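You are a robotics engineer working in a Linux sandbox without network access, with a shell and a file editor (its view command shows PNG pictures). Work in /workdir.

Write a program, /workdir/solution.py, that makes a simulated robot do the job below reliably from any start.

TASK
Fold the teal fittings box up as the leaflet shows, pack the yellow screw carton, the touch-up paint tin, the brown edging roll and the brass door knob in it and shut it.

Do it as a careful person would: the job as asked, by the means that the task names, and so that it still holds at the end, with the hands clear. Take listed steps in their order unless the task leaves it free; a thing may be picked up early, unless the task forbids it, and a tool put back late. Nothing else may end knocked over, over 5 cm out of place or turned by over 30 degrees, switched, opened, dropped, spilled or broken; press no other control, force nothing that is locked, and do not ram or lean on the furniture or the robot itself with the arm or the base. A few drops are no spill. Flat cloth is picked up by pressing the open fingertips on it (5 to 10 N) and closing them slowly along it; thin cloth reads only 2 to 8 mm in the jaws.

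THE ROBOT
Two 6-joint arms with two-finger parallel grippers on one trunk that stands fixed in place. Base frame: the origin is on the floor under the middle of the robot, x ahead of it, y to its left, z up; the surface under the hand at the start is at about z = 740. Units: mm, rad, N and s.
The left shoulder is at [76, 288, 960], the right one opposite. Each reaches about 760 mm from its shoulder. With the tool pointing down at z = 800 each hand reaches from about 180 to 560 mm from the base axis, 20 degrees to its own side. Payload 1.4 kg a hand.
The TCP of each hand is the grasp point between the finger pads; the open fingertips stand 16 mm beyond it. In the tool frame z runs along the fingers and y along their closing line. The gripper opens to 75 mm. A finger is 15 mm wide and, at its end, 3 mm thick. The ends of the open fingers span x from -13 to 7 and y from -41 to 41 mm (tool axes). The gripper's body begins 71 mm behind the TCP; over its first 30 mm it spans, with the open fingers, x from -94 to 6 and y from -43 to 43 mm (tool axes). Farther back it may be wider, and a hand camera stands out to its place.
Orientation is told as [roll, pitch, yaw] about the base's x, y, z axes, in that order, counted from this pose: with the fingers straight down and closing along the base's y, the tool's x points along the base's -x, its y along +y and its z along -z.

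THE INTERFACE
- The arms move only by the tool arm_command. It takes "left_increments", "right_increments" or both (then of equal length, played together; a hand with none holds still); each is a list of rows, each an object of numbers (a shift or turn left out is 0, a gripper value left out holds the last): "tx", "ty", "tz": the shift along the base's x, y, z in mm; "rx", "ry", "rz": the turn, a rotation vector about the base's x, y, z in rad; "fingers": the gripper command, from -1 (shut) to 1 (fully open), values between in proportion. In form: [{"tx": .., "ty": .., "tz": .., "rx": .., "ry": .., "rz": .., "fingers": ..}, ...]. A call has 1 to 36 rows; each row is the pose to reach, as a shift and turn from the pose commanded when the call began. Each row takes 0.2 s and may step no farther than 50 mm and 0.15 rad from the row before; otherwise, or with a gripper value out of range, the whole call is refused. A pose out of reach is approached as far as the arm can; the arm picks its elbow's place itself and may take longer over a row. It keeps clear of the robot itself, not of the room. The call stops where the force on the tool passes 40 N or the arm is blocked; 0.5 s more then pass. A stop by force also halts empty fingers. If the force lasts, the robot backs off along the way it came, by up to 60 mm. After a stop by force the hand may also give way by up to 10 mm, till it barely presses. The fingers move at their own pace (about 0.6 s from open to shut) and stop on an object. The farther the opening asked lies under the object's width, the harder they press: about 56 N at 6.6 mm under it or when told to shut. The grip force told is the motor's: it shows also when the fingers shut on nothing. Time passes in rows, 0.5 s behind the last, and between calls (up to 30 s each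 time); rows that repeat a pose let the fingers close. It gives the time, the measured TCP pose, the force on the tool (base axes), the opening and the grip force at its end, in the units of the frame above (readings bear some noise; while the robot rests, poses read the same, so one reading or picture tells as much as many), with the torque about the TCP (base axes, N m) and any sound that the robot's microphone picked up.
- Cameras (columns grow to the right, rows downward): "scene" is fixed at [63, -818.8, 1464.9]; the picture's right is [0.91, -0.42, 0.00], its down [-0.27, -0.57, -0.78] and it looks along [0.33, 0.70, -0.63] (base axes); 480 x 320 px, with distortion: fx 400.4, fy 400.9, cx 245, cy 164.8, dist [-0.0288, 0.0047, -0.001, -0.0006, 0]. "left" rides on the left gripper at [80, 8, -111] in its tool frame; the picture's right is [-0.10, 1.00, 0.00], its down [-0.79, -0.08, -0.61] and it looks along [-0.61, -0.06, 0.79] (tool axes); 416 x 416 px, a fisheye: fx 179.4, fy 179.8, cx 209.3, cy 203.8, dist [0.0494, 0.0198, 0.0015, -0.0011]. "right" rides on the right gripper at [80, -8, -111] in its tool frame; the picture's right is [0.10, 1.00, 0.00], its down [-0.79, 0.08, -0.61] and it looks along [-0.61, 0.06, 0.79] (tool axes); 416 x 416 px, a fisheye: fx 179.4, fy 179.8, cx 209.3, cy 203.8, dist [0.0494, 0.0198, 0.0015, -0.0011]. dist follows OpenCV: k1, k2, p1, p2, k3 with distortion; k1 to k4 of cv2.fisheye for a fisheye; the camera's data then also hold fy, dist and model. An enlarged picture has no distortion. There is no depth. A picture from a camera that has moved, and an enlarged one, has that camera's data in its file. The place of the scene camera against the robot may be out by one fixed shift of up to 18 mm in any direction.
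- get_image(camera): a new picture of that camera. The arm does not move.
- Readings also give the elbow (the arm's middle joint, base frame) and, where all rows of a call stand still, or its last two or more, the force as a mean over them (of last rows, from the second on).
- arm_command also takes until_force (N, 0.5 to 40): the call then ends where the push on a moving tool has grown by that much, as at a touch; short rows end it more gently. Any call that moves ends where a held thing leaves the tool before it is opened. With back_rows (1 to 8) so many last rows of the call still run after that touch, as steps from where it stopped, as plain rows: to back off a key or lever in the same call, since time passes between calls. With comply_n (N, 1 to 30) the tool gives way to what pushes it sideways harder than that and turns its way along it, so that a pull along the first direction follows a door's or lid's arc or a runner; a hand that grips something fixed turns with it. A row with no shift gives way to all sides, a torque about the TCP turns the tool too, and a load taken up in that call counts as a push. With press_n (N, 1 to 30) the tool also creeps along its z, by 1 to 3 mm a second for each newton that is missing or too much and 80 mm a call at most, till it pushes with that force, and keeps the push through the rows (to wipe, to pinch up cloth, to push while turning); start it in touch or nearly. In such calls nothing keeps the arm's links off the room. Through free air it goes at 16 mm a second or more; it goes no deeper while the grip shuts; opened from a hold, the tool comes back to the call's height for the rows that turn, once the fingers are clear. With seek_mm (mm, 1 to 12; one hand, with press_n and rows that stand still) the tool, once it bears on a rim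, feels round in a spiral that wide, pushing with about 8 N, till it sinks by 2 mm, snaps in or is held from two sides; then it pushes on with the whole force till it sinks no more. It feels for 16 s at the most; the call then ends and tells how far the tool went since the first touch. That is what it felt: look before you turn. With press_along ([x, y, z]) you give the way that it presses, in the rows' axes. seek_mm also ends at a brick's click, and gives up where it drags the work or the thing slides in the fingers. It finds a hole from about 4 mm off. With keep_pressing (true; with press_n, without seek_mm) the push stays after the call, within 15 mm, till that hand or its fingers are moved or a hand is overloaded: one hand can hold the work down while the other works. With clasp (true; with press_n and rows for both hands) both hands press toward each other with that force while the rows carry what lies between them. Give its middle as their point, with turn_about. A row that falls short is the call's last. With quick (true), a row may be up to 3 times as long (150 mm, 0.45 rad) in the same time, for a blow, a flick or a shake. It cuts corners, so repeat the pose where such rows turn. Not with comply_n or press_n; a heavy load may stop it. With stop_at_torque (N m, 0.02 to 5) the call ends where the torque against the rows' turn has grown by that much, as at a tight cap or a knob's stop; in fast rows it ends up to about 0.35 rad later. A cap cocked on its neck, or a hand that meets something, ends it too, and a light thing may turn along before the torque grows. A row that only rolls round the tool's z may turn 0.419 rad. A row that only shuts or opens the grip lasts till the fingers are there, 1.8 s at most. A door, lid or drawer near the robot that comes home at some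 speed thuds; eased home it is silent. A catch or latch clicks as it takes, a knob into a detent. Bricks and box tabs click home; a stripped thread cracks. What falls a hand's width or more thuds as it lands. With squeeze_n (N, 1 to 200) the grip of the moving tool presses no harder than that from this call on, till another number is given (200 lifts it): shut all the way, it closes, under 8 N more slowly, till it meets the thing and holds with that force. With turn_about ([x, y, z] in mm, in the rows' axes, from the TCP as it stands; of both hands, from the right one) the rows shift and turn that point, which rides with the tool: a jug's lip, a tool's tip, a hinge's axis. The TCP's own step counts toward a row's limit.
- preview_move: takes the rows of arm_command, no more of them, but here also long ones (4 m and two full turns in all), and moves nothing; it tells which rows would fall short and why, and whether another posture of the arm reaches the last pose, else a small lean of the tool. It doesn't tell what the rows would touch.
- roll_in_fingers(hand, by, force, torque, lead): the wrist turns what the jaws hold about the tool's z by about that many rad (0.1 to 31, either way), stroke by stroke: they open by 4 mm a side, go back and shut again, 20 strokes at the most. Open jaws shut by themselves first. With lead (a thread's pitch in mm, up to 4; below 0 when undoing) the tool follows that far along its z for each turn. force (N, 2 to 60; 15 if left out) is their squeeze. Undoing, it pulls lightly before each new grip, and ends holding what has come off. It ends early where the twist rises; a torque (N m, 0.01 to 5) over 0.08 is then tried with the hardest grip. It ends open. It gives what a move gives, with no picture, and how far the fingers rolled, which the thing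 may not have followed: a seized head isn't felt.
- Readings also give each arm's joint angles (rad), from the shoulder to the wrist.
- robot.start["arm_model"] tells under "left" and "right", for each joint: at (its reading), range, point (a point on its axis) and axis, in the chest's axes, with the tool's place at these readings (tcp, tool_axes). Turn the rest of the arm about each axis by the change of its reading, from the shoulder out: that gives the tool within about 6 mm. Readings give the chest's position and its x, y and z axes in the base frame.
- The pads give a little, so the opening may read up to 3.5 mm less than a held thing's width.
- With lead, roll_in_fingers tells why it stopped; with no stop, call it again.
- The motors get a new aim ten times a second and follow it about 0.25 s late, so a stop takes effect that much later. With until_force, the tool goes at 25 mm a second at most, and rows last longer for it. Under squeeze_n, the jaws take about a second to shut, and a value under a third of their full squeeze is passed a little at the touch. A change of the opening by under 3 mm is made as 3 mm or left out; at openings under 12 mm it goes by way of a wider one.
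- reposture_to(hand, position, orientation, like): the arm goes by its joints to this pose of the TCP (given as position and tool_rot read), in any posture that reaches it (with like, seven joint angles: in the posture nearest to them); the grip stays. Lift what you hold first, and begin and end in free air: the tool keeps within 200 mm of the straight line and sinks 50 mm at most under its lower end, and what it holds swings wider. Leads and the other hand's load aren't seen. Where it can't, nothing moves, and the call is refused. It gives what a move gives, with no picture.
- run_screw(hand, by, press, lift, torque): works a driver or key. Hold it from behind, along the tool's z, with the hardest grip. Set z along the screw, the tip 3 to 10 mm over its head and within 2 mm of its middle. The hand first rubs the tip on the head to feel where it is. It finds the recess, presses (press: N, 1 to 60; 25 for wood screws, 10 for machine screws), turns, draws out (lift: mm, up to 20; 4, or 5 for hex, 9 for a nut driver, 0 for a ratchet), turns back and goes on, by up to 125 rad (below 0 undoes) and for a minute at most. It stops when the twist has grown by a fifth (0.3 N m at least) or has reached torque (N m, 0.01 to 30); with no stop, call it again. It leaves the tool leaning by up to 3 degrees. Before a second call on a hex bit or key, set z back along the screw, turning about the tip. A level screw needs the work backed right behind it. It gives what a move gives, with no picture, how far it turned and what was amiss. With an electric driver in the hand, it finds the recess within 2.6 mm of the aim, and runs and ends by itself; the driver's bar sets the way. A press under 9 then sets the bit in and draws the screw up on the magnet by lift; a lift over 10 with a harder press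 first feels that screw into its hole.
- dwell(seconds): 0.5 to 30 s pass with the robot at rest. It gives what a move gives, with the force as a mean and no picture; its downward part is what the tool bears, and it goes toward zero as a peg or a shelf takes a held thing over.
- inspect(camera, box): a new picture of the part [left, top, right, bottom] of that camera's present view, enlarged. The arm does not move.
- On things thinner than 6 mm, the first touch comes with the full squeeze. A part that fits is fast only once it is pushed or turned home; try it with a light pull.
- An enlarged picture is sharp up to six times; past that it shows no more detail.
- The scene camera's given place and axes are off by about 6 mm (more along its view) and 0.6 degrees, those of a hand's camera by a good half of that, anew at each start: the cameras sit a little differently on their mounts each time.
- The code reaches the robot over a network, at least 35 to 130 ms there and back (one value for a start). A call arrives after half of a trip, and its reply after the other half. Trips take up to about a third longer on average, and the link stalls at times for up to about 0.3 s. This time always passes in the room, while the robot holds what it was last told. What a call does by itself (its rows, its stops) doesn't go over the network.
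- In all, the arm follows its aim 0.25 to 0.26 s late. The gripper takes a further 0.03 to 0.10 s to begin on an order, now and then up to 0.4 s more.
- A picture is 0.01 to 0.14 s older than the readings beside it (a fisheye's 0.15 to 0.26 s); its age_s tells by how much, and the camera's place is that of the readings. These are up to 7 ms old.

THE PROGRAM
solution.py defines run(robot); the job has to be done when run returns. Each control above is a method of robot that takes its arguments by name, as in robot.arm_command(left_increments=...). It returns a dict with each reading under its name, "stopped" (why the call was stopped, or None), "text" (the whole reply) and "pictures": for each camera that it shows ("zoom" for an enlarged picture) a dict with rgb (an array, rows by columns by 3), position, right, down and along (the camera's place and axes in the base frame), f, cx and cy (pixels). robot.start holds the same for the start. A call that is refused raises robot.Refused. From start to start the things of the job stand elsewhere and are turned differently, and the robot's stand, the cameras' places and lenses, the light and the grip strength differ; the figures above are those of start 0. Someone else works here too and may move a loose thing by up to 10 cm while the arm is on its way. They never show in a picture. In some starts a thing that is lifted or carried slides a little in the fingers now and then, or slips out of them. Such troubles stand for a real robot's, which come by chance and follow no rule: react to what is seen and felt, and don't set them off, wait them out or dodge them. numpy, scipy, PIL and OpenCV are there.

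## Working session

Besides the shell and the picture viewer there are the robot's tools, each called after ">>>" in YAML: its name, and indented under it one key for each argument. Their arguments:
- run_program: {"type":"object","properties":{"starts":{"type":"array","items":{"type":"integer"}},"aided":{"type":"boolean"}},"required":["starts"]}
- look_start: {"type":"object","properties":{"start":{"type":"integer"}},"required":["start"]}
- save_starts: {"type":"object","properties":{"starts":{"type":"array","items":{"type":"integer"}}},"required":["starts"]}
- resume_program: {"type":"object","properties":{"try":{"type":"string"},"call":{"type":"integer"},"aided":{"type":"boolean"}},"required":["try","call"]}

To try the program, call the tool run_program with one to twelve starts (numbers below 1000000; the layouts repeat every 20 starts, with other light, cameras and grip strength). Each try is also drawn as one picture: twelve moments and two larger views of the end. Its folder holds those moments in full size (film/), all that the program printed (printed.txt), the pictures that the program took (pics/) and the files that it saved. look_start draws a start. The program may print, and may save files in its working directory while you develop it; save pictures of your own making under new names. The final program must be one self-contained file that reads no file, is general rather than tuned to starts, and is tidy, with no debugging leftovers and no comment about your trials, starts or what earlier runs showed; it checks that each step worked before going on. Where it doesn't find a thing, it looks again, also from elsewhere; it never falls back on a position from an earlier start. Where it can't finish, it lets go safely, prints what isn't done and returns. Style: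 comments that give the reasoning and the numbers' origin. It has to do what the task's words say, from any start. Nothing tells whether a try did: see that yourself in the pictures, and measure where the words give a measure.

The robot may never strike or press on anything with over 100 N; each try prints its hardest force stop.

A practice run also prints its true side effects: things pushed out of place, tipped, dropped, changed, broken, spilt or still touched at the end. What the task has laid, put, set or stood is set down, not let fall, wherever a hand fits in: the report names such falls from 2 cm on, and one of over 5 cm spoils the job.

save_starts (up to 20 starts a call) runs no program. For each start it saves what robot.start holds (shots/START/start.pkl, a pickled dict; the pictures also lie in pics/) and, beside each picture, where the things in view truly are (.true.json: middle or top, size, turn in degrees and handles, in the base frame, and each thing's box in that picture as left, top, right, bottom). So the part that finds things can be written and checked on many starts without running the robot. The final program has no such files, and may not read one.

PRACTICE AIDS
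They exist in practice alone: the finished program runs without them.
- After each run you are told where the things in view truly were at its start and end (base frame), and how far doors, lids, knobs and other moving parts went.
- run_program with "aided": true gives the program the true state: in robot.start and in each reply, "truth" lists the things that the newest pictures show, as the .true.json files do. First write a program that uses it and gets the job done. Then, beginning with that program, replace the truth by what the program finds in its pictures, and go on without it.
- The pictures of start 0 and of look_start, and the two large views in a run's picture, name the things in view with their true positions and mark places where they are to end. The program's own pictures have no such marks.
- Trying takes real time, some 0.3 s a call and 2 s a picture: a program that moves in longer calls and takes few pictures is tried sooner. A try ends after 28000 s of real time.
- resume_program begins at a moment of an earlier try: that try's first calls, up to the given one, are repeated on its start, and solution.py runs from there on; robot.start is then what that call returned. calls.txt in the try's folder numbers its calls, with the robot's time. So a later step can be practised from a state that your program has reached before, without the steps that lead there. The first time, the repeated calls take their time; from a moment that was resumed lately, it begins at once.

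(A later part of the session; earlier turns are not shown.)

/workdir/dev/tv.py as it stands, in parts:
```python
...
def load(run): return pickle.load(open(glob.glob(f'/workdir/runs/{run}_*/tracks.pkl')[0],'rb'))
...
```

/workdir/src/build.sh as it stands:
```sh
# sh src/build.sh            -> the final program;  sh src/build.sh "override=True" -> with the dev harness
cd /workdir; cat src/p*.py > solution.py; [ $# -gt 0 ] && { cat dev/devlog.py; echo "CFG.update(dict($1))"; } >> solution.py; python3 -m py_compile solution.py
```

>>> run_program:
  starts: [103,104,105,107,108,111,114,117]
  aided: true

```text
start 103: the program ran to its end; ended at 145 s after 76 calls; force stops 0; side effects: none; picture: runs/071_start103/film.png
truly, at the start (base frame, mm): teal fittings box middle [420.0, -74.0, 741.0], turned -81.0 degrees; yellow screw carton middle [476.0, 127.0, 752.0], turned -160.0 degrees; teal fittings box inside top [422.0, -74.0, 743.0], turned -81.0 degrees; touch-up paint tin middle [489.0, 246.0, 755.0], turned -41.0 degrees; brown edging roll middle [494.0, -368.0, 751.0], turned 76.0 degrees; brass door knob middle [341.0, -436.0, 753.0], turned 174.0 degrees; teal fittings box right front ear middle [338.0, -209.0, 741.0], turned to -0.0 degrees (shut 90.0, open 0.0); teal fittings box left front ear middle [300.0, 29.0, 741.0], turned to -0.0 degrees (shut 90.0, open 0.0); teal fittings box left side middle [401.0, 45.0, 741.0], turned to 0.0 degrees (shut 90.0, open 0.0); teal fittings box right side middle [440.0, -193.0, 741.0], turned to 0.0 degrees (shut 90.0, open 0.0); teal fittings box wall top middle [294.0, -94.0, 741.0], turned to -0.0 degrees (shut 90.0, open 0.0); teal fittings box front wall middle [321.0,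 -90.0, 741.0], turned to -0.0 degrees (shut 90.0, open 0.0); teal fittings box inner wall middle [267.0, -99.0, 741.0], turned to -0.0 degrees (shut 90.0, open 0.0); teal fittings box left back ear middle [500.0, 61.0, 741.0], turned to 0.0 degrees (shut 90.0, open 0.0); teal fittings box right back ear middle [538.0, -177.0, 741.0], turned to 0.0 degrees (shut 90.0, open 0.0); teal fittings box back wall middle [520.0, -58.0, 741.0], turned to -0.0 degrees (shut 90.0, open 0.0)
truly, at the end (base frame, mm): teal fittings box middle [420.0, -74.0, 741.0], turned -81.0 degrees; yellow screw carton middle [467.0, 409.0, 752.0], turned -166.0 degrees; teal fittings box inside top [422.0, -74.0, 743.0], turned -81.0 degrees; touch-up paint tin middle [349.0, 407.0, 755.0], turned -23.0 degrees; brown edging roll middle [494.0, -368.0, 751.0], turned 76.0 degrees; brass door knob middle [341.0, -436.0, 753.0], turned 174.0 degrees; teal fittings box right front ear middle [338.0, -209.0, 741.0], turned to -0.0 degrees (shut 90.0, open 0.0); teal fittings box right side middle [440.0, -193.0, 741.0], turned to 0.0 degrees (shut 90.0, open 0.0); teal fittings box right back ear middle [538.0, -177.0, 741.0], turned to 0.0 degrees (shut 90.0, open 0.0); teal fittings box inner wall middle [267.0, -99.0, 741.0], turned to -0.0 degrees (shut 90.0, open 0.0); teal fittings box wall top middle [294.0, -94.0, 741.0], turned to -0.0 degrees (shut 90.0, open 0.0); teal fittings box front wall middle [321.0, -90.0, 741.0], turned to -0.0 degrees (shut 90.0, open 0.0); teal fittings box left side middle [401.0, 45.0, 741.0], turned to 0.0 degrees (shut 90.0, open 0.0); fittings box leaflet middle [704.0, -468.0, 873.0], turned -85.0 degrees; teal fittings box left back ear middle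 [500.0, 61.0, 741.0], turned to 0.0 degrees (shut 90.0, open 0.0); teal fittings box left front ear middle [300.0, 29.0, 741.0], turned to -0.0 degrees (shut 90.0, open 0.0)
truly, parts that move: teal fittings box right front ear turns from 90 (shut) to 0 (open) degrees: -0 at the start, -0 to -0 on the way, -0 at the end; teal fittings box left front ear turns from 90 (shut) to 0 (open) degrees: -0 at the start, -0 to -0 on the way, -0 at the end; teal fittings box left side turns from 90 (shut) to 0 (open) degrees: 0 at the start, 0 to 0 on the way, 0 at the end; teal fittings box right side turns from 90 (shut) to 0 (open) degrees: 0 at the start, 0 to 0 on the way, 0 at the end; teal fittings box wall top turns from 90 (shut) to 0 (open) degrees: -0 at the start, -0 to -0 on the way, -0 at the end; teal fittings box front wall turns from 90 (shut) to 0 (open) degrees: -0 at the start, -0 to -0 on the way, -0 at the end; teal fittings box inner wall turns from 90 (shut) to 0 (open) degrees: -0 at the start, -0 to -0 on the way, -0 at the end; teal fittings box left back ear turns from 90 (shut) to 0 (open) degrees: 0 at the start, 0 to 0 on the way, 0 at the end
halted
calls 76 real 269 sim 144.8 {'repos': '2,3', 'arm_c': '44,183', 'get_i': '28,64', 'inspe': '2,3'} truth fw-0.0 wt-0.0 iw-0.0 bw-0.0 lid0.0 flap0.0 ls0.0 lfe-0.0 lbe0.0 lw0.0 rs0.0 rfe-0.0 rbe0.0 rw0.0

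start 104: the program ran to its end; ended at 244 s after 123 calls; force stops 0; side effects: none; picture: runs/071_start104/film.png
truly, at the start (base frame, mm): teal fittings box middle [396.0, -63.0, 741.0], turned -72.0 degrees; yellow screw carton middle [440.0, 145.0, 752.0], turned -130.0 degrees; teal fittings box inside top [398.0, -63.0, 743.0], turned -72.0 degrees; touch-up paint tin middle [541.0, 194.0, 755.0], turned 68.0 degrees; brown edging roll middle [440.0, -240.0, 751.0], turned -128.0 degrees; brass door knob middle [253.0, -269.0, 753.0], turned -108.0 degrees; teal fittings box left side middle [360.0, 52.0, 741.0], turned to 0.0 degrees (shut 90.0, open 0.0); teal fittings box left front ear middle [262.0, 21.0, 741.0], turned to -0.0 degrees (shut 90.0, open 0.0); teal fittings box left back ear middle [455.0, 82.0, 741.0], turned to 0.0 degrees (shut 90.0, open 0.0); teal fittings box wall top middle [274.0, -102.0, 741.0], turned to -0.0 degrees (shut 90.0, open 0.0); teal fittings box inner wall middle [248.0, -110.0, 741.0], turned to 0.0 degrees (shut 90.0, open 0.0); teal fittings box front wall middle [300.0, -94.0, 741.0], turned to -0.0 degrees (shut 90.0, open 0.0); teal fittings box right front ear middle [335.0, -209.0, 741.0], turned to -0.0 degrees (shut 90.0, open 0.0); teal fittings box right side middle [432.0, -178.0, 741.0], turned to 0.0 degrees (shut 90.0, open 0.0); teal fittings box back wall middle [492.0, -33.0, 741.0], turned to -0.0 degrees (shut 90.0, open 0.0); teal fittings box left lid wing middle [553.0, 102.0, 741.0], turned to 0.0 degrees (shut 90.0, open 0.0)
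truly, at the end (base frame, mm): teal fittings box middle [396.0, -65.0, 742.0], turned -72.0 degrees; yellow screw carton middle [447.0, 383.0, 752.0], turned -167.0 degrees; teal fittings box inside top [398.0, -64.0, 743.0], turned -72.0 degrees; touch-up paint tin middle [540.0, 481.0, 755.0], turned 90.0 degrees; brown edging roll middle [423.0, -414.0, 751.0], turned -143.0 degrees; brass door knob middle [319.0, -470.0, 753.0], turned 162.0 degrees; teal fittings box right front ear middle [335.0, -211.0, 742.0], turned to 0.0 degrees (shut 90.0, open 0.0); teal fittings box right side middle [432.0, -180.0, 742.0], turned to -0.0 degrees (shut 90.0, open 0.0); teal fittings box inner wall middle [248.0, -112.0, 742.0], turned to -0.0 degrees (shut 90.0, open 0.0); teal fittings box wall top middle [274.0, -103.0, 742.0], turned to -0.0 degrees (shut 90.0, open 0.0); teal fittings box front wall middle [300.0, -95.0, 742.0], turned to 0.0 degrees (shut 90.0, open 0.0); teal fittings box right back ear middle [528.0, -149.0, 742.0], turned to 0.0 degrees (shut 90.0, open 0.0); teal fittings box left back ear middle [455.0, 80.0, 742.0], turned to 0.0 degrees (shut 90.0, open 0.0); teal fittings box left side middle [359.0, 50.0, 742.0], turned to 0.0 degrees (shut 90.0, open 0.0); teal fittings box left lid wing middle [553.0, 101.0, 742.0], turned to 0.0 degrees (shut 90.0, open 0.0); teal fittings box left front ear middle [262.0, 19.0, 742.0], turned to 0.0 degrees (shut 90.0, open 0.0)
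truly, parts that move: teal fittings box left side turns from 90 (shut) to 0 (open) degrees: 0 at the start, 0 to 0 on the way, 0 at the end; teal fittings box left front ear turns from 90 (shut) to 0 (open) degrees: -0 at the start, -0 to -0 on the way, 0 at the end; teal fittings box left back ear turns from 90 (shut) to 0 (open) degrees: 0 at the start, 0 to 0 on the way, 0 at the end; teal fittings box wall top turns from 90 (shut) to 0 (open) degrees: -0 at the start, -0 to -0 on the way, -0 at the end; teal fittings box inner wall turns from 90 (shut) to 0 (open) degrees: 0 at the start, 0 to 0 on the way, -0 at the end; teal fittings box front wall turns from 90 (shut) to 0 (open) degrees: -0 at the start, -0 to -0 on the way, 0 at the end; teal fittings box right front ear turns from 90 (shut) to 0 (open) degrees: -0 at the start, -0 to -0 on the way, 0 at the end; teal fittings box right side turns from 90 (shut) to 0 (open) degrees: 0 at the start, 0 to 0 on the way, -0 at the end
78 TROUBLE moving the edging roll aside it is not where it should be
moving the edging roll aside: it is not where it should be
halted
calls 123 real 457 sim 243.4 {'repos': '2,3', 'arm_c': '76,341', 'get_i': '42,89', 'inspe': '3,4'} truth fw0.0 wt-0.0 iw-0.0 bw-0.0 lid0.0 flap0.0 ls0.0 lfe0.0 lbe0.0 lw0.0 rs-0.0 rfe0.0 rbe0.0 rw-0.0

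start 105: the program ran to its end; ended at 182 s after 97 calls; force stops 0; side effects: none; picture: runs/071_start105/film.png
truly, at the start (base frame, mm): teal fittings box middle [360.0, 57.0, 741.0], turned -90.0 degrees; yellow screw carton middle [330.0, 326.0, 752.0], turned -164.0 degrees; teal fittings box inside top [362.0, 57.0, 743.0], turned -90.0 degrees; touch-up paint tin middle [473.0, 320.0, 755.0], turned -33.0 degrees; brown edging roll middle [525.0, -171.0, 751.0], turned 83.0 degrees; brass door knob middle [437.0, -328.0, 753.0], turned 161.0 degrees; teal fittings box left front ear middle [259.0, 178.0, 741.0], turned to -0.0 degrees (shut 90.0, open 0.0); teal fittings box left side middle [361.0, 177.0, 741.0], turned to 0.0 degrees (shut 90.0, open 0.0); teal fittings box front wall middle [259.0, 58.0, 741.0], turned to -0.0 degrees (shut 90.0, open 0.0); teal fittings box wall top middle [232.0, 58.0, 741.0], turned to -0.0 degrees (shut 90.0, open 0.0); teal fittings box inner wall middle [205.0, 58.0, 741.0], turned to -0.0 degrees (shut 90.0, open 0.0); teal fittings box left back ear middle [461.0, 176.0, 741.0], turned to 0.0 degrees (shut 90.0, open 0.0); teal fittings box back wall middle [461.0, 56.0, 741.0], turned to -0.0 degrees (shut 90.0, open 0.0); teal fittings box right front ear middle [257.0, -63.0, 741.0], turned to -0.0 degrees (shut 90.0, open 0.0); teal fittings box right side middle [359.0, -64.0, 741.0], turned to 0.0 degrees (shut 90.0, open 0.0); teal fittings box left lid wing middle [560.0, 166.0, 741.0], turned to 0.0 degrees (shut 90.0, open 0.0)
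truly, at the end (base frame, mm): teal fittings box middle [360.0, 57.0, 741.0], turned -90.0 degrees; yellow screw carton middle [331.0, 401.0, 752.0], turned -160.0 degrees; touch-up paint tin middle [474.0, 405.0, 755.0], turned -19.0 degrees; brown edging roll middle [522.0, -416.0, 751.0], turned 69.0 degrees; brass door knob middle [403.0, -395.0, 753.0], turned 145.0 degrees; teal fittings box left front ear middle [259.0, 178.0, 741.0], turned to -0.0 degrees (shut 90.0, open 0.0); teal fittings box left side middle [361.0, 177.0, 741.0], turned to 0.0 degrees (shut 90.0, open 0.0); fittings box leaflet middle [731.0, -319.0, 873.0], turned -86.0 degrees; teal fittings box left back ear middle [461.0, 176.0, 741.0], turned to 0.0 degrees (shut 90.0, open 0.0); teal fittings box right side middle [359.0, -64.0, 741.0], turned to 0.0 degrees (shut 90.0, open 0.0); teal fittings box right back ear middle [459.0, -64.0, 741.0], turned to 0.0 degrees (shut 90.0, open 0.0); teal fittings box right front ear middle [257.0, -63.0, 741.0], turned to -0.0 degrees (shut 90.0, open 0.0); teal fittings box right lid wing middle [559.0, -55.0, 741.0], turned to 0.0 degrees (shut 90.0, open 0.0); teal fittings box left lid wing middle [560.0, 166.0, 741.0], turned to 0.0 degrees (shut 90.0, open 0.0); teal fittings box front wall middle [259.0, 58.0, 741.0], turned to -0.0 degrees (shut 90.0, open 0.0); teal fittings box wall top middle [232.0, 58.0, 741.0], turned to -0.0 degrees (shut 90.0, open 0.0)
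truly, parts that move: teal fittings box left front ear turns from 90 (shut) to 0 (open) degrees: -0 at the start, -0 to -0 on the way, -0 at the end; teal fittings box left side turns from 90 (shut) to 0 (open) degrees: 0 at the start, 0 to 0 on the way, 0 at the end; teal fittings box front wall turns from 90 (shut) to 0 (open) degrees: -0 at the start, -0 to -0 on the way, -0 at the end; teal fittings box wall top turns from 90 (shut) to 0 (open) degrees: -0 at the start, -0 to -0 on the way, -0 at the end; teal fittings box inner wall turns from 90 (shut) to 0 (open) degrees: -0 at the start, -0 to -0 on the way, -0 at the end; teal fittings box left back ear turns from 90 (shut) to 0 (open) degrees: 0 at the start, 0 to 0 on the way, 0 at the end; teal fittings box back wall turns from 90 (shut) to 0 (open) degrees: -0 at the start, -0 to -0 on the way, -0 at the end; teal fittings box right front ear turns from 90 (shut) to 0 (open) degrees: -0 at the start, -0 to -0 on the way, -0 at the end
halted
calls 97 real 328 sim 181.3 {'repos': '2,3', 'arm_c': '61,241', 'get_i': '32,63', 'inspe': '2,3'} truth fw-0.0 wt-0.0 iw-0.0 bw-0.0 lid-0.0 flap0.0 ls0.0 lfe-0.0 lbe0.0 lw0.0 rs0.0 rfe-0.0 rbe0.0 rw0.0

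start 107: the program ran to its end; ended at 188 s after 97 calls; force stops 0; side effects: none; picture: runs/071_start107/film.png
truly, at the start (base frame, mm): teal fittings box middle [341.0, 18.0, 741.0], turned -88.0 degrees; yellow screw carton middle [373.0, 303.0, 752.0], turned 123.0 degrees; teal fittings box inside top [343.0, 18.0, 743.0], turned -88.0 degrees; touch-up paint tin middle [558.0, 207.0, 755.0], turned 92.0 degrees; brown edging roll middle [442.0, -299.0, 751.0], turned -145.0 degrees; brass door knob middle [273.0, -196.0, 753.0], turned 48.0 degrees; teal fittings box left side middle [336.0, 138.0, 741.0], turned to 0.0 degrees (shut 90.0, open 0.0); teal fittings box left front ear middle [234.0, 134.0, 741.0], turned to -0.0 degrees (shut 90.0, open 0.0); teal fittings box right side middle [346.0, -103.0, 741.0], turned to 0.0 degrees (shut 90.0, open 0.0); teal fittings box right front ear middle [244.0, -107.0, 741.0], turned to -0.0 degrees (shut 90.0, open 0.0); teal fittings box left back ear middle [436.0, 142.0, 741.0], turned to 0.0 degrees (shut 90.0, open 0.0); teal fittings box front wall middle [241.0, 13.0, 741.0], turned to -0.0 degrees (shut 90.0, open 0.0); teal fittings box wall top middle [213.0, 12.0, 741.0], turned to -0.0 degrees (shut 90.0, open 0.0); teal fittings box right back ear middle [447.0, -99.0, 741.0], turned to 0.0 degrees (shut 90.0, open 0.0); teal fittings box back wall middle [442.0, 22.0, 741.0], turned to -0.0 degrees (shut 90.0, open 0.0); teal fittings box inner wall middle [186.0, 11.0, 741.0], turned to 0.0 degrees (shut 90.0, open 0.0)
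truly, at the end (base frame, mm): teal fittings box middle [341.0, 18.0, 741.0], turned -88.0 degrees; yellow screw carton middle [367.0, 398.0, 752.0], turned -161.0 degrees; teal fittings box inside top [343.0, 18.0, 743.0], turned -88.0 degrees; touch-up paint tin middle [531.0, 399.0, 755.0], turned 105.0 degrees; brown edging roll middle [452.0, -401.0, 751.0], turned -160.0 degrees; brass door knob middle [350.0, -461.0, 753.0], turned -22.0 degrees; fittings box leaflet middle [659.0, -335.0, 873.0], turned -85.0 degrees; teal fittings box left side middle [336.0, 138.0, 741.0], turned to 0.0 degrees (shut 90.0, open 0.0); teal fittings box left front ear middle [234.0, 134.0, 741.0], turned to -0.0 degrees (shut 90.0, open 0.0); teal fittings box left back ear middle [436.0, 142.0, 741.0], turned to 0.0 degrees (shut 90.0, open 0.0); pin-on hinge middle [378.0, -805.0, 759.0], turned -90.0 degrees; teal fittings box right side middle [346.0, -103.0, 741.0], turned to 0.0 degrees (shut 90.0, open 0.0); teal fittings box right front ear middle [244.0, -107.0, 741.0], turned to -0.0 degrees (shut 90.0, open 0.0); teal fittings box right back ear middle [447.0, -99.0, 741.0], turned to 0.0 degrees (shut 90.0, open 0.0); teal fittings box left lid wing middle [536.0, 136.0, 741.0], turned to 0.0 degrees (shut 90.0, open 0.0); teal fittings box right lid wing middle [545.0, -84.0, 741.0], turned to 0.0 degrees (shut 90.0, open 0.0)
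truly, parts that move: teal fittings box left side turns from 90 (shut) to 0 (open) degrees: 0 at the start, 0 to 0 on the way, 0 at the end; teal fittings box left front ear turns from 90 (shut) to 0 (open) degrees: -0 at the start, -0 to -0 on the way, -0 at the end; teal fittings box right side turns from 90 (shut) to 0 (open) degrees: 0 at the start, 0 to 0 on the way, 0 at the end; teal fittings box right front ear turns from 90 (shut) to 0 (open) degrees: -0 at the start, -0 to -0 on the way, -0 at the end; teal fittings box left back ear turns from 90 (shut) to 0 (open) degrees: 0 at the start, 0 to 0 on the way, 0 at the end; teal fittings box front wall turns from 90 (shut) to 0 (open) degrees: -0 at the start, -0 to -0 on the way, -0 at the end; teal fittings box wall top turns from 90 (shut) to 0 (open) degrees: -0 at the start, -0 to -0 on the way, -0 at the end; teal fittings box right back ear turns from 90 (shut) to 0 (open) degrees: 0 at the start, 0 to 0 on the way, 0 at the end
halted
calls 97 real 340 sim 188.3 {'repos': '2,3', 'arm_c': '61,249', 'get_i': '32,68', 'inspe': '2,2'} truth fw-0.0 wt-0.0 iw0.0 bw-0.0 lid0.0 flap0.0 ls0.0 lfe-0.0 lbe0.0 lw0.0 rs0.0 rfe-0.0 rbe0.0 rw0.0

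start 108: the program ran to its end; ended at 167 s after 91 calls; force stops 0; side effects: none; picture: runs/071_start108/film.png
truly, at the start (base frame, mm): teal fittings box middle [430.0, 68.0, 741.0], turned -100.0 degrees; yellow screw carton middle [602.0, 316.0, 752.0], turned -62.0 degrees; teal fittings box inside top [432.0, 67.0, 743.0], turned -100.0 degrees; touch-up paint tin middle [488.0, 359.0, 755.0], turned -23.0 degrees; brown edging roll middle [382.0, -269.0, 751.0], turned -27.0 degrees; brass door knob middle [346.0, -99.0, 753.0], turned -63.0 degrees; teal fittings box right front ear middle [308.0, -32.0, 741.0], turned to -0.0 degrees (shut 90.0, open 0.0); teal fittings box right side middle [408.0, -51.0, 741.0], turned to 0.0 degrees (shut 90.0, open 0.0); teal fittings box right back ear middle [507.0, -69.0, 741.0], turned to 0.0 degrees (shut 90.0, open 0.0); teal fittings box front wall middle [331.0, 86.0, 741.0], turned to -0.0 degrees (shut 90.0, open 0.0); teal fittings box wall top middle [304.0, 91.0, 741.0], turned to -0.0 degrees (shut 90.0, open 0.0); teal fittings box inner wall middle [277.0, 96.0, 741.0], turned to 0.0 degrees (shut 90.0, open 0.0); teal fittings box back wall middle [529.0, 50.0, 741.0], turned to -0.0 degrees (shut 90.0, open 0.0); teal fittings box right lid wing middle [606.0, -76.0, 741.0], turned to 0.0 degrees (shut 90.0, open 0.0); teal fittings box left front ear middle [351.0, 205.0, 741.0], turned to -0.0 degrees (shut 90.0, open 0.0); teal fittings box left side middle [452.0, 187.0, 741.0], turned to 0.0 degrees (shut 90.0, open 0.0)
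truly, at the end (base frame, mm): teal fittings box middle [430.0, 68.0, 741.0], turned -100.0 degrees; yellow screw carton middle [526.0, 469.0, 752.0], turned 20.0 degrees; teal fittings box inside top [432.0, 67.0, 743.0], turned -100.0 degrees; touch-up paint tin middle [488.0, 359.0, 755.0], turned -23.0 degrees; brown edging roll middle [382.0, -405.0, 751.0], turned -45.0 degrees; brass door knob middle [509.0, -408.0, 753.0], turned -76.0 degrees; teal fittings box left front ear middle [351.0, 205.0, 741.0], turned to -0.0 degrees (shut 90.0, open 0.0); teal fittings box left side middle [452.0, 187.0, 741.0], turned to 0.0 degrees (shut 90.0, open 0.0); fittings box leaflet middle [797.0, -276.0, 873.0], turned -82.0 degrees; teal fittings box right back ear middle [507.0, -69.0, 741.0], turned to 0.0 degrees (shut 90.0, open 0.0); pin-on hinge middle [479.0, -755.0, 759.0], turned -90.0 degrees; teal fittings box right lid wing middle [606.0, -76.0, 741.0], turned to 0.0 degrees (shut 90.0, open 0.0); teal fittings box inner wall middle [277.0, 96.0, 741.0], turned to 0.0 degrees (shut 90.0, open 0.0); teal fittings box wall top middle [304.0, 91.0, 741.0], turned to -0.0 degrees (shut 90.0, open 0.0); teal fittings box front wall middle [331.0, 86.0, 741.0], turned to -0.0 degrees (shut 90.0, open 0.0); teal fittings box left back ear middle [550.0, 168.0, 741.0], turned to 0.0 degrees (shut 90.0, open 0.0)
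truly, parts that move: teal fittings box right front ear turns from 90 (shut) to 0 (open) degrees: -0 at the start, -0 to -0 on the way, -0 at the end; teal fittings box right side turns from 90 (shut) to 0 (open) degrees: 0 at the start, 0 to 0 on the way, 0 at the end; teal fittings box right back ear turns from 90 (shut) to 0 (open) degrees: 0 at the start, 0 to 0 on the way, 0 at the end; teal fittings box front wall turns from 90 (shut) to 0 (open) degrees: -0 at the start, -0 to -0 on the way, -0 at the end; teal fittings box wall top turns from 90 (shut) to 0 (open) degrees: -0 at the start, -0 to -0 on the way, -0 at the end; teal fittings box inner wall turns from 90 (shut) to 0 (open) degrees: 0 at the start, 0 to 0 on the way, 0 at the end; teal fittings box back wall turns from 90 (shut) to 0 (open) degrees: -0 at the start, -0 to -0 on the way, -0 at the end; teal fittings box right lid wing turns from 90 (shut) to 0 (open) degrees: 0 at the start, 0 to 0 on the way, 0 at the end
halted
calls 91 real 324 sim 167.1 {'repos': '2,2', 'arm_c': '57,239', 'get_i': '30,65', 'inspe': '2,2'} truth fw-0.0 wt-0.0 iw0.0 bw-0.0 lid0.0 flap0.0 ls0.0 lfe-0.0 lbe0.0 lw0.0 rs0.0 rfe-0.0 rbe0.0 rw0.0

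start 111: the program ran to its end; ended at 179 s after 99 calls; force stops 0; side effects: none; picture: runs/071_start111/film.png
truly, at the start (base frame, mm): teal fittings box middle [450.0, 72.0, 741.0], turned -102.0 degrees; yellow screw carton middle [283.0, 237.0, 752.0], turned -150.0 degrees; teal fittings box inside top [452.0, 72.0, 743.0], turned -102.0 degrees; touch-up paint tin middle [363.0, 290.0, 755.0], turned 109.0 degrees; brown edging roll middle [418.0, -197.0, 751.0], turned 24.0 degrees; brass door knob middle [286.0, -207.0, 753.0], turned -4.0 degrees; teal fittings box left front ear middle [374.0, 211.0, 741.0], turned to -0.0 degrees (shut 90.0, open 0.0); teal fittings box wall top middle [325.0, 98.0, 741.0], turned to -0.0 degrees (shut 90.0, open 0.0); teal fittings box front wall middle [351.0, 93.0, 741.0], turned to -0.0 degrees (shut 90.0, open 0.0); teal fittings box inner wall middle [298.0, 104.0, 741.0], turned to 0.0 degrees (shut 90.0, open 0.0); teal fittings box left side middle [475.0, 190.0, 741.0], turned to 0.0 degrees (shut 90.0, open 0.0); teal fittings box right front ear middle [325.0, -25.0, 741.0], turned to -0.0 degrees (shut 90.0, open 0.0); teal fittings box left back ear middle [573.0, 170.0, 741.0], turned to 0.0 degrees (shut 90.0, open 0.0); teal fittings box right side middle [426.0, -46.0, 741.0], turned to 0.0 degrees (shut 90.0, open 0.0); teal fittings box back wall middle [549.0, 51.0, 741.0], turned to -0.0 degrees (shut 90.0, open 0.0); teal fittings box right back ear middle [524.0, -66.0, 741.0], turned to 0.0 degrees (shut 90.0, open 0.0)
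truly, at the end (base frame, mm): teal fittings box middle [450.0, 72.0, 741.0], turned -102.0 degrees; yellow screw carton middle [362.0, 414.0, 752.0], turned -158.0 degrees; teal fittings box inside top [452.0, 72.0, 743.0], turned -102.0 degrees; touch-up paint tin middle [482.0, 391.0, 755.0], turned 123.0 degrees; brown edging roll middle [413.0, -409.0, 751.0], turned 7.0 degrees; brass door knob middle [349.0, -510.0, 753.0], turned -79.0 degrees; teal fittings box left front ear middle [374.0, 211.0, 741.0], turned to -0.0 degrees (shut 90.0, open 0.0); teal fittings box left side middle [475.0, 190.0, 741.0], turned to 0.0 degrees (shut 90.0, open 0.0); teal fittings box inner wall middle [298.0, 104.0, 741.0], turned to 0.0 degrees (shut 90.0, open 0.0); teal fittings box wall top middle [325.0, 98.0, 741.0], turned to -0.0 degrees (shut 90.0, open 0.0); fittings box leaflet middle [671.0, -331.0, 873.0], turned -80.0 degrees; pin-on hinge middle [429.0, -855.0, 759.0], turned -90.0 degrees; teal fittings box front wall middle [351.0, 93.0, 741.0], turned to -0.0 degrees (shut 90.0, open 0.0); teal fittings box left back ear middle [573.0, 170.0, 741.0], turned to 0.0 degrees (shut 90.0, open 0.0)
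truly, parts that move: teal fittings box left front ear turns from 90 (shut) to 0 (open) degrees: -0 at the start, -0 to -0 on the way, -0 at the end; teal fittings box wall top turns from 90 (shut) to 0 (open) degrees: -0 at the start, -0 to -0 on the way, -0 at the end; teal fittings box front wall turns from 90 (shut) to 0 (open) degrees: -0 at the start, -0 to -0 on the way, -0 at the end; teal fittings box inner wall turns from 90 (shut) to 0 (open) degrees: 0 at the start, 0 to 0 on the way, 0 at the end; teal fittings box left side turns from 90 (shut) to 0 (open) degrees: 0 at the start, 0 to 0 on the way, 0 at the end; teal fittings box right front ear turns from 90 (shut) to 0 (open) degrees: -0 at the start, -0 to -0 on the way, -0 at the end; teal fittings box left back ear turns from 90 (shut) to 0 (open) degrees: 0 at the start, 0 to 0 on the way, 0 at the end; teal fittings box right side turns from 90 (shut) to 0 (open) degrees: 0 at the start, 0 to 0 on the way, 0 at the end
halted
calls 99 real 328 sim 178.8 {'repos': '2,2', 'arm_c': '64,244', 'get_i': '31,62', 'inspe': '2,3'} truth fw-0.0 wt-0.0 iw0.0 bw-0.0 lid0.0 flapnan ls0.0 lfe-0.0 lbe0.0 lw0.0 rs0.0 rfe-0.0 rbe0.0 rw0.0

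start 114: the program ran to its end; ended at 160 s after 87 calls; force stops 0; side effects: none; picture: runs/071_start114/film.png
truly, at the start (base frame, mm): teal fittings box middle [475.0, 60.0, 741.0], turned -53.0 degrees; yellow screw carton middle [522.0, 370.0, 752.0], turned -32.0 degrees; teal fittings box inside top [477.0, 61.0, 743.0], turned -53.0 degrees; touch-up paint tin middle [366.0, 263.0, 755.0], turned 94.0 degrees; brown edging roll middle [605.0, -235.0, 751.0], turned -82.0 degrees; brass door knob middle [568.0, -105.0, 753.0], turned -26.0 degrees; teal fittings box left side middle [403.0, 157.0, 741.0], turned to 0.0 degrees (shut 90.0, open 0.0); teal fittings box left front ear middle [321.0, 95.0, 741.0], turned to -0.0 degrees (shut 90.0, open 0.0); teal fittings box left back ear middle [484.0, 216.0, 741.0], turned to 0.0 degrees (shut 90.0, open 0.0); teal fittings box front wall middle [395.0, 0.0, 741.0], turned to -0.0 degrees (shut 90.0, open 0.0); teal fittings box wall top middle [373.0, -17.0, 741.0], turned to -0.0 degrees (shut 90.0, open 0.0); teal fittings box back wall middle [556.0, 120.0, 741.0], turned to -0.0 degrees (shut 90.0, open 0.0); teal fittings box inner wall middle [351.0, -33.0, 741.0], turned to 0.0 degrees (shut 90.0, open 0.0); teal fittings box left lid wing middle [569.0, 267.0, 741.0], turned to 0.0 degrees (shut 90.0, open 0.0); teal fittings box lid middle [633.0, 177.0, 741.0], turned to 0.0 degrees (shut 90.0, open 0.0); teal fittings box right side middle [547.0, -37.0, 741.0], turned to 0.0 degrees (shut 90.0, open 0.0)
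truly, at the end (base frame, mm): teal fittings box middle [475.0, 60.0, 741.0], turned -53.0 degrees; yellow screw carton middle [522.0, 370.0, 752.0], turned -32.0 degrees; teal fittings box inside top [477.0, 61.0, 743.0], turned -53.0 degrees; touch-up paint tin middle [357.0, 404.0, 755.0], turned 112.0 degrees; brown edging roll middle [545.0, -392.0, 751.0], turned -93.0 degrees; brass door knob middle [414.0, -392.0, 753.0], turned -42.0 degrees; teal fittings box right front ear middle [465.0, -98.0, 741.0], turned to -0.0 degrees (shut 90.0, open 0.0); teal fittings box left back ear middle [484.0, 216.0, 741.0], turned to 0.0 degrees (shut 90.0, open 0.0); teal fittings box left side middle [403.0, 157.0, 741.0], turned to 0.0 degrees (shut 90.0, open 0.0); teal fittings box left lid wing middle [569.0, 267.0, 741.0], turned to 0.0 degrees (shut 90.0, open 0.0); teal fittings box left front ear middle [321.0, 95.0, 741.0], turned to -0.0 degrees (shut 90.0, open 0.0); teal fittings box inner wall middle [351.0, -33.0, 741.0], turned to 0.0 degrees (shut 90.0, open 0.0); teal fittings box wall top middle [373.0, -17.0, 741.0], turned to -0.0 degrees (shut 90.0, open 0.0); pin-on hinge middle [528.0, -755.0, 759.0], turned -90.0 degrees; teal fittings box right side middle [547.0, -37.0, 741.0], turned to 0.0 degrees (shut 90.0, open 0.0); fittings box leaflet middle [803.0, -280.0, 873.0], turned -89.0 degrees
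truly, parts that move: teal fittings box left side turns from 90 (shut) to 0 (open) degrees: 0 at the start, 0 to 0 on the way, 0 at the end; teal fittings box left front ear turns from 90 (shut) to 0 (open) degrees: -0 at the start, -0 to -0 on the way, -0 at the end; teal fittings box left back ear turns from 90 (shut) to 0 (open) degrees: 0 at the start, 0 to 0 on the way, 0 at the end; teal fittings box front wall turns from 90 (shut) to 0 (open) degrees: -0 at the start, -0 to -0 on the way, -0 at the end; teal fittings box wall top turns from 90 (shut) to 0 (open) degrees: -0 at the start, -0 to -0 on the way, -0 at the end; teal fittings box back wall turns from 90 (shut) to 0 (open) degrees: -0 at the start, -0 to -0 on the way, -0 at the end; teal fittings box inner wall turns from 90 (shut) to 0 (open) degrees: 0 at the start, 0 to 0 on the way, 0 at the end; teal fittings box left lid wing turns from 90 (shut) to 0 (open) degrees: 0 at the start, 0 to 0 on the way, 0 at the end
halted
calls 87 real 297 sim 159.5 {'repos': '2,3', 'arm_c': '53,212', 'get_i': '30,62', 'inspe': '2,2'} truth fw-0.0 wt-0.0 iw0.0 bw-0.0 lid0.0 flap0.0 ls0.0 lfe-0.0 lbe0.0 lw0.0 rs0.0 rfe-0.0 rbe0.0 rw0.0

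start 117: the program ran to its end; ended at 168 s after 90 calls; force stops 0; side effects: none; picture: runs/071_start117/film.png
truly, at the start (base frame, mm): teal fittings box middle [308.0, -64.0, 741.0], turned -117.0 degrees; yellow screw carton middle [312.0, 137.0, 752.0], turned 87.0 degrees; teal fittings box inside top [309.0, -65.0, 743.0], turned -117.0 degrees; touch-up paint tin middle [448.0, 114.0, 755.0], turned 46.0 degrees; brown edging roll middle [482.0, -363.0, 751.0], turned 56.0 degrees; brass door knob middle [413.0, -302.0, 753.0], turned 177.0 degrees; teal fittings box left front ear middle [272.0, 90.0, 741.0], turned to -0.0 degrees (shut 90.0, open 0.0); teal fittings box left side middle [363.0, 43.0, 741.0], turned to 0.0 degrees (shut 90.0, open 0.0); teal fittings box front wall middle [218.0, -18.0, 741.0], turned to -0.0 degrees (shut 90.0, open 0.0); teal fittings box left back ear middle [452.0, -3.0, 741.0], turned to 0.0 degrees (shut 90.0, open 0.0); teal fittings box wall top middle [194.0, -5.0, 741.0], turned to -0.0 degrees (shut 90.0, open 0.0); teal fittings box inner wall middle [170.0, 7.0, 741.0], turned to -0.0 degrees (shut 90.0, open 0.0); teal fittings box back wall middle [397.0, -111.0, 741.0], turned to -0.0 degrees (shut 90.0, open 0.0); teal fittings box left lid wing middle [535.0, -58.0, 741.0], turned to 0.0 degrees (shut 90.0, open 0.0); teal fittings box right front ear middle [161.0, -124.0, 741.0], turned to -0.0 degrees (shut 90.0, open 0.0); teal fittings box right side middle [252.0, -172.0, 741.0], turned to 0.0 degrees (shut 90.0, open 0.0)
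truly, at the end (base frame, mm): teal fittings box middle [308.0, -64.0, 741.0], turned -117.0 degrees; yellow screw carton middle [344.0, 395.0, 752.0], turned -162.0 degrees; teal fittings box inside top [309.0, -65.0, 743.0], turned -117.0 degrees; touch-up paint tin middle [469.0, 395.0, 755.0], turned 60.0 degrees; brown edging roll middle [482.0, -363.0, 751.0], turned 56.0 degrees; brass door knob middle [364.0, -403.0, 753.0], turned 158.0 degrees; teal fittings box right lid wing middle [434.0, -254.0, 741.0], turned to 0.0 degrees (shut 90.0, open 0.0); teal fittings box right back ear middle [341.0, -217.0, 741.0], turned to 0.0 degrees (shut 90.0, open 0.0); teal fittings box right side middle [252.0, -172.0, 741.0], turned to 0.0 degrees (shut 90.0, open 0.0); teal fittings box lid middle [482.0, -154.0, 741.0], turned to 0.0 degrees (shut 90.0, open 0.0); teal fittings box lid flap middle [563.0, -196.0, 741.0], turned to 0.0 degrees (shut 90.0, open 0.0); teal fittings box back wall middle [397.0, -111.0, 741.0], turned to -0.0 degrees (shut 90.0, open 0.0); fittings box leaflet middle [671.0, -466.0, 873.0], turned -83.0 degrees; teal fittings box left front ear middle [272.0, 90.0, 741.0], turned to -0.0 degrees (shut 90.0, open 0.0); teal fittings box left lid wing middle [535.0, -58.0, 741.0], turned to 0.0 degrees (shut 90.0, open 0.0); teal fittings box front wall middle [218.0, -18.0, 741.0], turned to -0.0 degrees (shut 90.0, open 0.0)
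truly, parts that move: teal fittings box left front ear turns from 90 (shut) to 0 (open) degrees: -0 at the start, -0 to -0 on the way, -0 at the end; teal fittings box left side turns from 90 (shut) to 0 (open) degrees: 0 at the start, 0 to 0 on the way, 0 at the end; teal fittings box front wall turns from 90 (shut) to 0 (open) degrees: -0 at the start, -0 to -0 on the way, -0 at the end; teal fittings box left back ear turns from 90 (shut) to 0 (open) degrees: 0 at the start, 0 to 0 on the way, 0 at the end; teal fittings box wall top turns from 90 (shut) to 0 (open) degrees: -0 at the start, -0 to -0 on the way, -0 at the end; teal fittings box inner wall turns from 90 (shut) to 0 (open) degrees: -0 at the start, -0 to -0 on the way, -0 at the end; teal fittings box back wall turns from 90 (shut) to 0 (open) degrees: -0 at the start, -0 to -0 on the way, -0 at the end; teal fittings box left lid wing turns from 90 (shut) to 0 (open) degrees: 0 at the start, 0 to 0 on the way, 0 at the end
halted
calls 90 real 326 sim 167.5 {'repos': '2,3', 'arm_c': '56,238', 'get_i': '30,67', 'inspe': '2,3'} truth fw-0.0 wt-0.0 iw-0.0 bw-0.0 lid0.0 flap0.0 ls0.0 lfe-0.0 lbe0.0 lw0.0 rs0.0 rfe-0.0 rbe0.0 rw0.0
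```

```bash
cd /workdir; awk '$1>=72 && $1<=112' runs/071_start104/full.txt | cut -c1-150; python3 - <<'E'
import pickle
T,P=pickle.load(open('/workdir/runs/071_start104/tracks.pkl','rb'))
last=None
for n in sorted(P):
    t=P[n][3]; s=(t.get('brown edging roll',{}).get('centre'),t.get('teal fittings box',{}).get('centre'))
    if s!=last: print(n,s)
    last=s
E
```

```text
72 settle<put<park l 296,482,18 lag 0,-1,-1 F -5,0,0 w40.2 
73 put<park<stepped l 296,479,9 lag 1,1,0 F -0,1,1 w40.2 
74 put<park<stepped l 296,479,79 lag 1,-1,-2 F 6,0,-2 w75.1 
75 pinpoint sighting<locate<park 525,502,0 off 5,2 0.93
75 -- moving the edging roll aside 149.4
76 travel<travel<rest l 75,483,120 lag -2,0,2 F 3,1,-1 w75.1 
77 travel<travel<pick r -47,-172,74 lag -2,0,-2 F -3,-0,1 w75.1 
78 pinpoint sighting<locate<pick 437,-232,0 off 23,-4 0.10
78 TROUBLE moving the edging roll aside it is not where it should be
79 release_all<recover r -60,-168,105 lag -1,-0,-0 F -0,-1,-2 w75.1 
80 travel<travel<rest r -213,-328,120 lag -2,-1,-1 F -1,3,0 w75.1 
83 travel<travel<find_box l 59,-15,172 lag -2,-6,3 F 1,-2,2 w75.1 
85 travel<travel<rest l 75,483,120 lag -2,2,0 F 3,1,-2 w75.1 
87 travel<travel<find_box r 67,5,172 lag -0,1,1 F -5,-1,-1 w75.1 
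89 travel<travel<rest r -213,-328,120 lag -1,1,-1 F 0,1,1 w75.1 
89 see find_box<recover OK 779,2 at 401,-50,20 by -0,-0,0 err 5,13,2
89 -- moving the edging roll aside 179.3
90 travel<travel<tour r -117,-149,190 lag 0,1,-1 F 2,-1,1 w75.1 
92 travel<travel<tour r 4,-107,160 lag 1,-1,2 F -6,-1,-1 w75.1 
94 travel<travel<tour r 14,-227,160 lag 0,0,-0 F 2,0,1 w75.1 
96 travel<travel<tour r -52,-204,160 lag -1,2,-3 F -1,1,0 w75.1 
98 travel<travel<tour r -125,-348,160 lag -0,1,-2 F -4,5,-1 w75.1 
100 travel<travel<rest r -213,-327,120 lag 1,2,-1 F 1,1,1 w75.1 
100 -- moving the edging roll aside 200.7
101 travel<travel<pick r -12,-182,74 lag -0,-0,-1 F 2,-1,1 w75.1 
102 pinpoint sighting<locate<pick 450,-226,0 off 0,0 0.28
103 pick<park<stepped r -12,-182,41 lag -2,-1,-2 F 2,0,1 w75.1 
104 settle<pick<park r -14,-182,40 lag -2,2,-1 F -1,-0,-3 w75.1 
105 settle<pick<park r -14,-179,40 lag 2,-1,1 F 3,-1,-2 w75.1 
106 pick<park<stepped r -12,-182,9 lag -3,-0,-3 F -1,-0,2 w75.1 
107 pick<park<stepped r -12,-182,9 lag -2,-0,-4 F -1,1,3 w52.9 
108 park<stepped r -81,-343,19 lag -0,2,-3 F -0,1,-1 w52.9 
109 settle<put<park r -80,-343,20 lag -1,-0,-1 F 2,-0,-1 w52.9 
110 put<park<stepped r -80,-343,9 lag -2,-0,-2 F 0,0,1 w52.9 
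111 put<park<stepped r -81,-343,79 lag -1,-1,-1 F -1,-1,-2 w74.8 
112 pinpoint sighting<locate<park 438,-401,0 off -2,-1 0.30
112 -- moving the door knob aside 221.3
0 ([440.0, -240.0, 751.0], [396.0, -63.0, 741.0])
112 ([423.0, -414.0, 751.0], [396.0, -65.0, 742.0])
```

View /workdir/runs/071_start104/film.png

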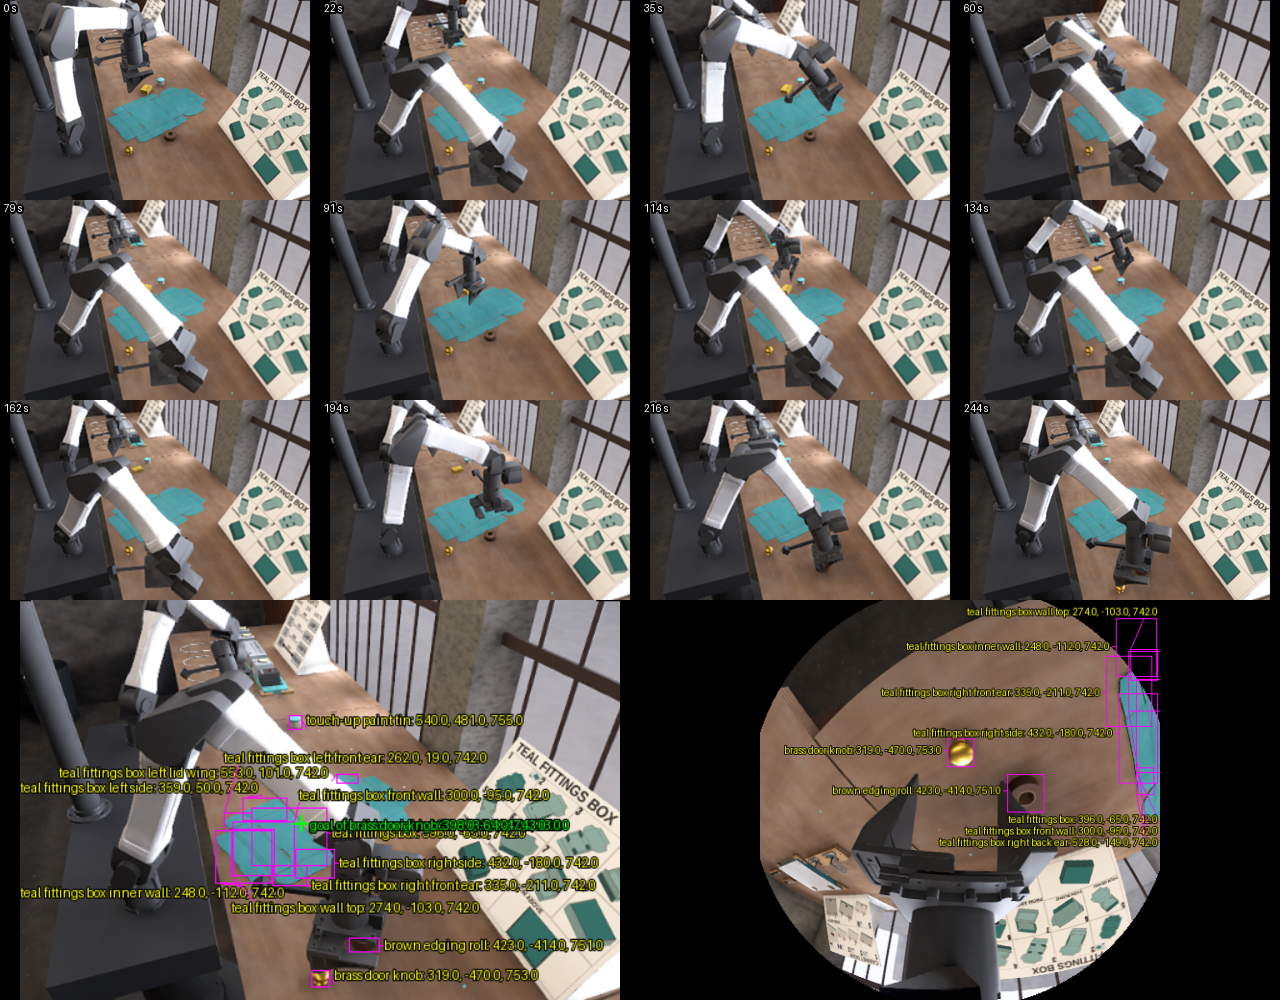

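```bash
cd /workdir
sh src/build.sh "override=False,troubles=10,verbose=False"
```

```text
(no output)
```

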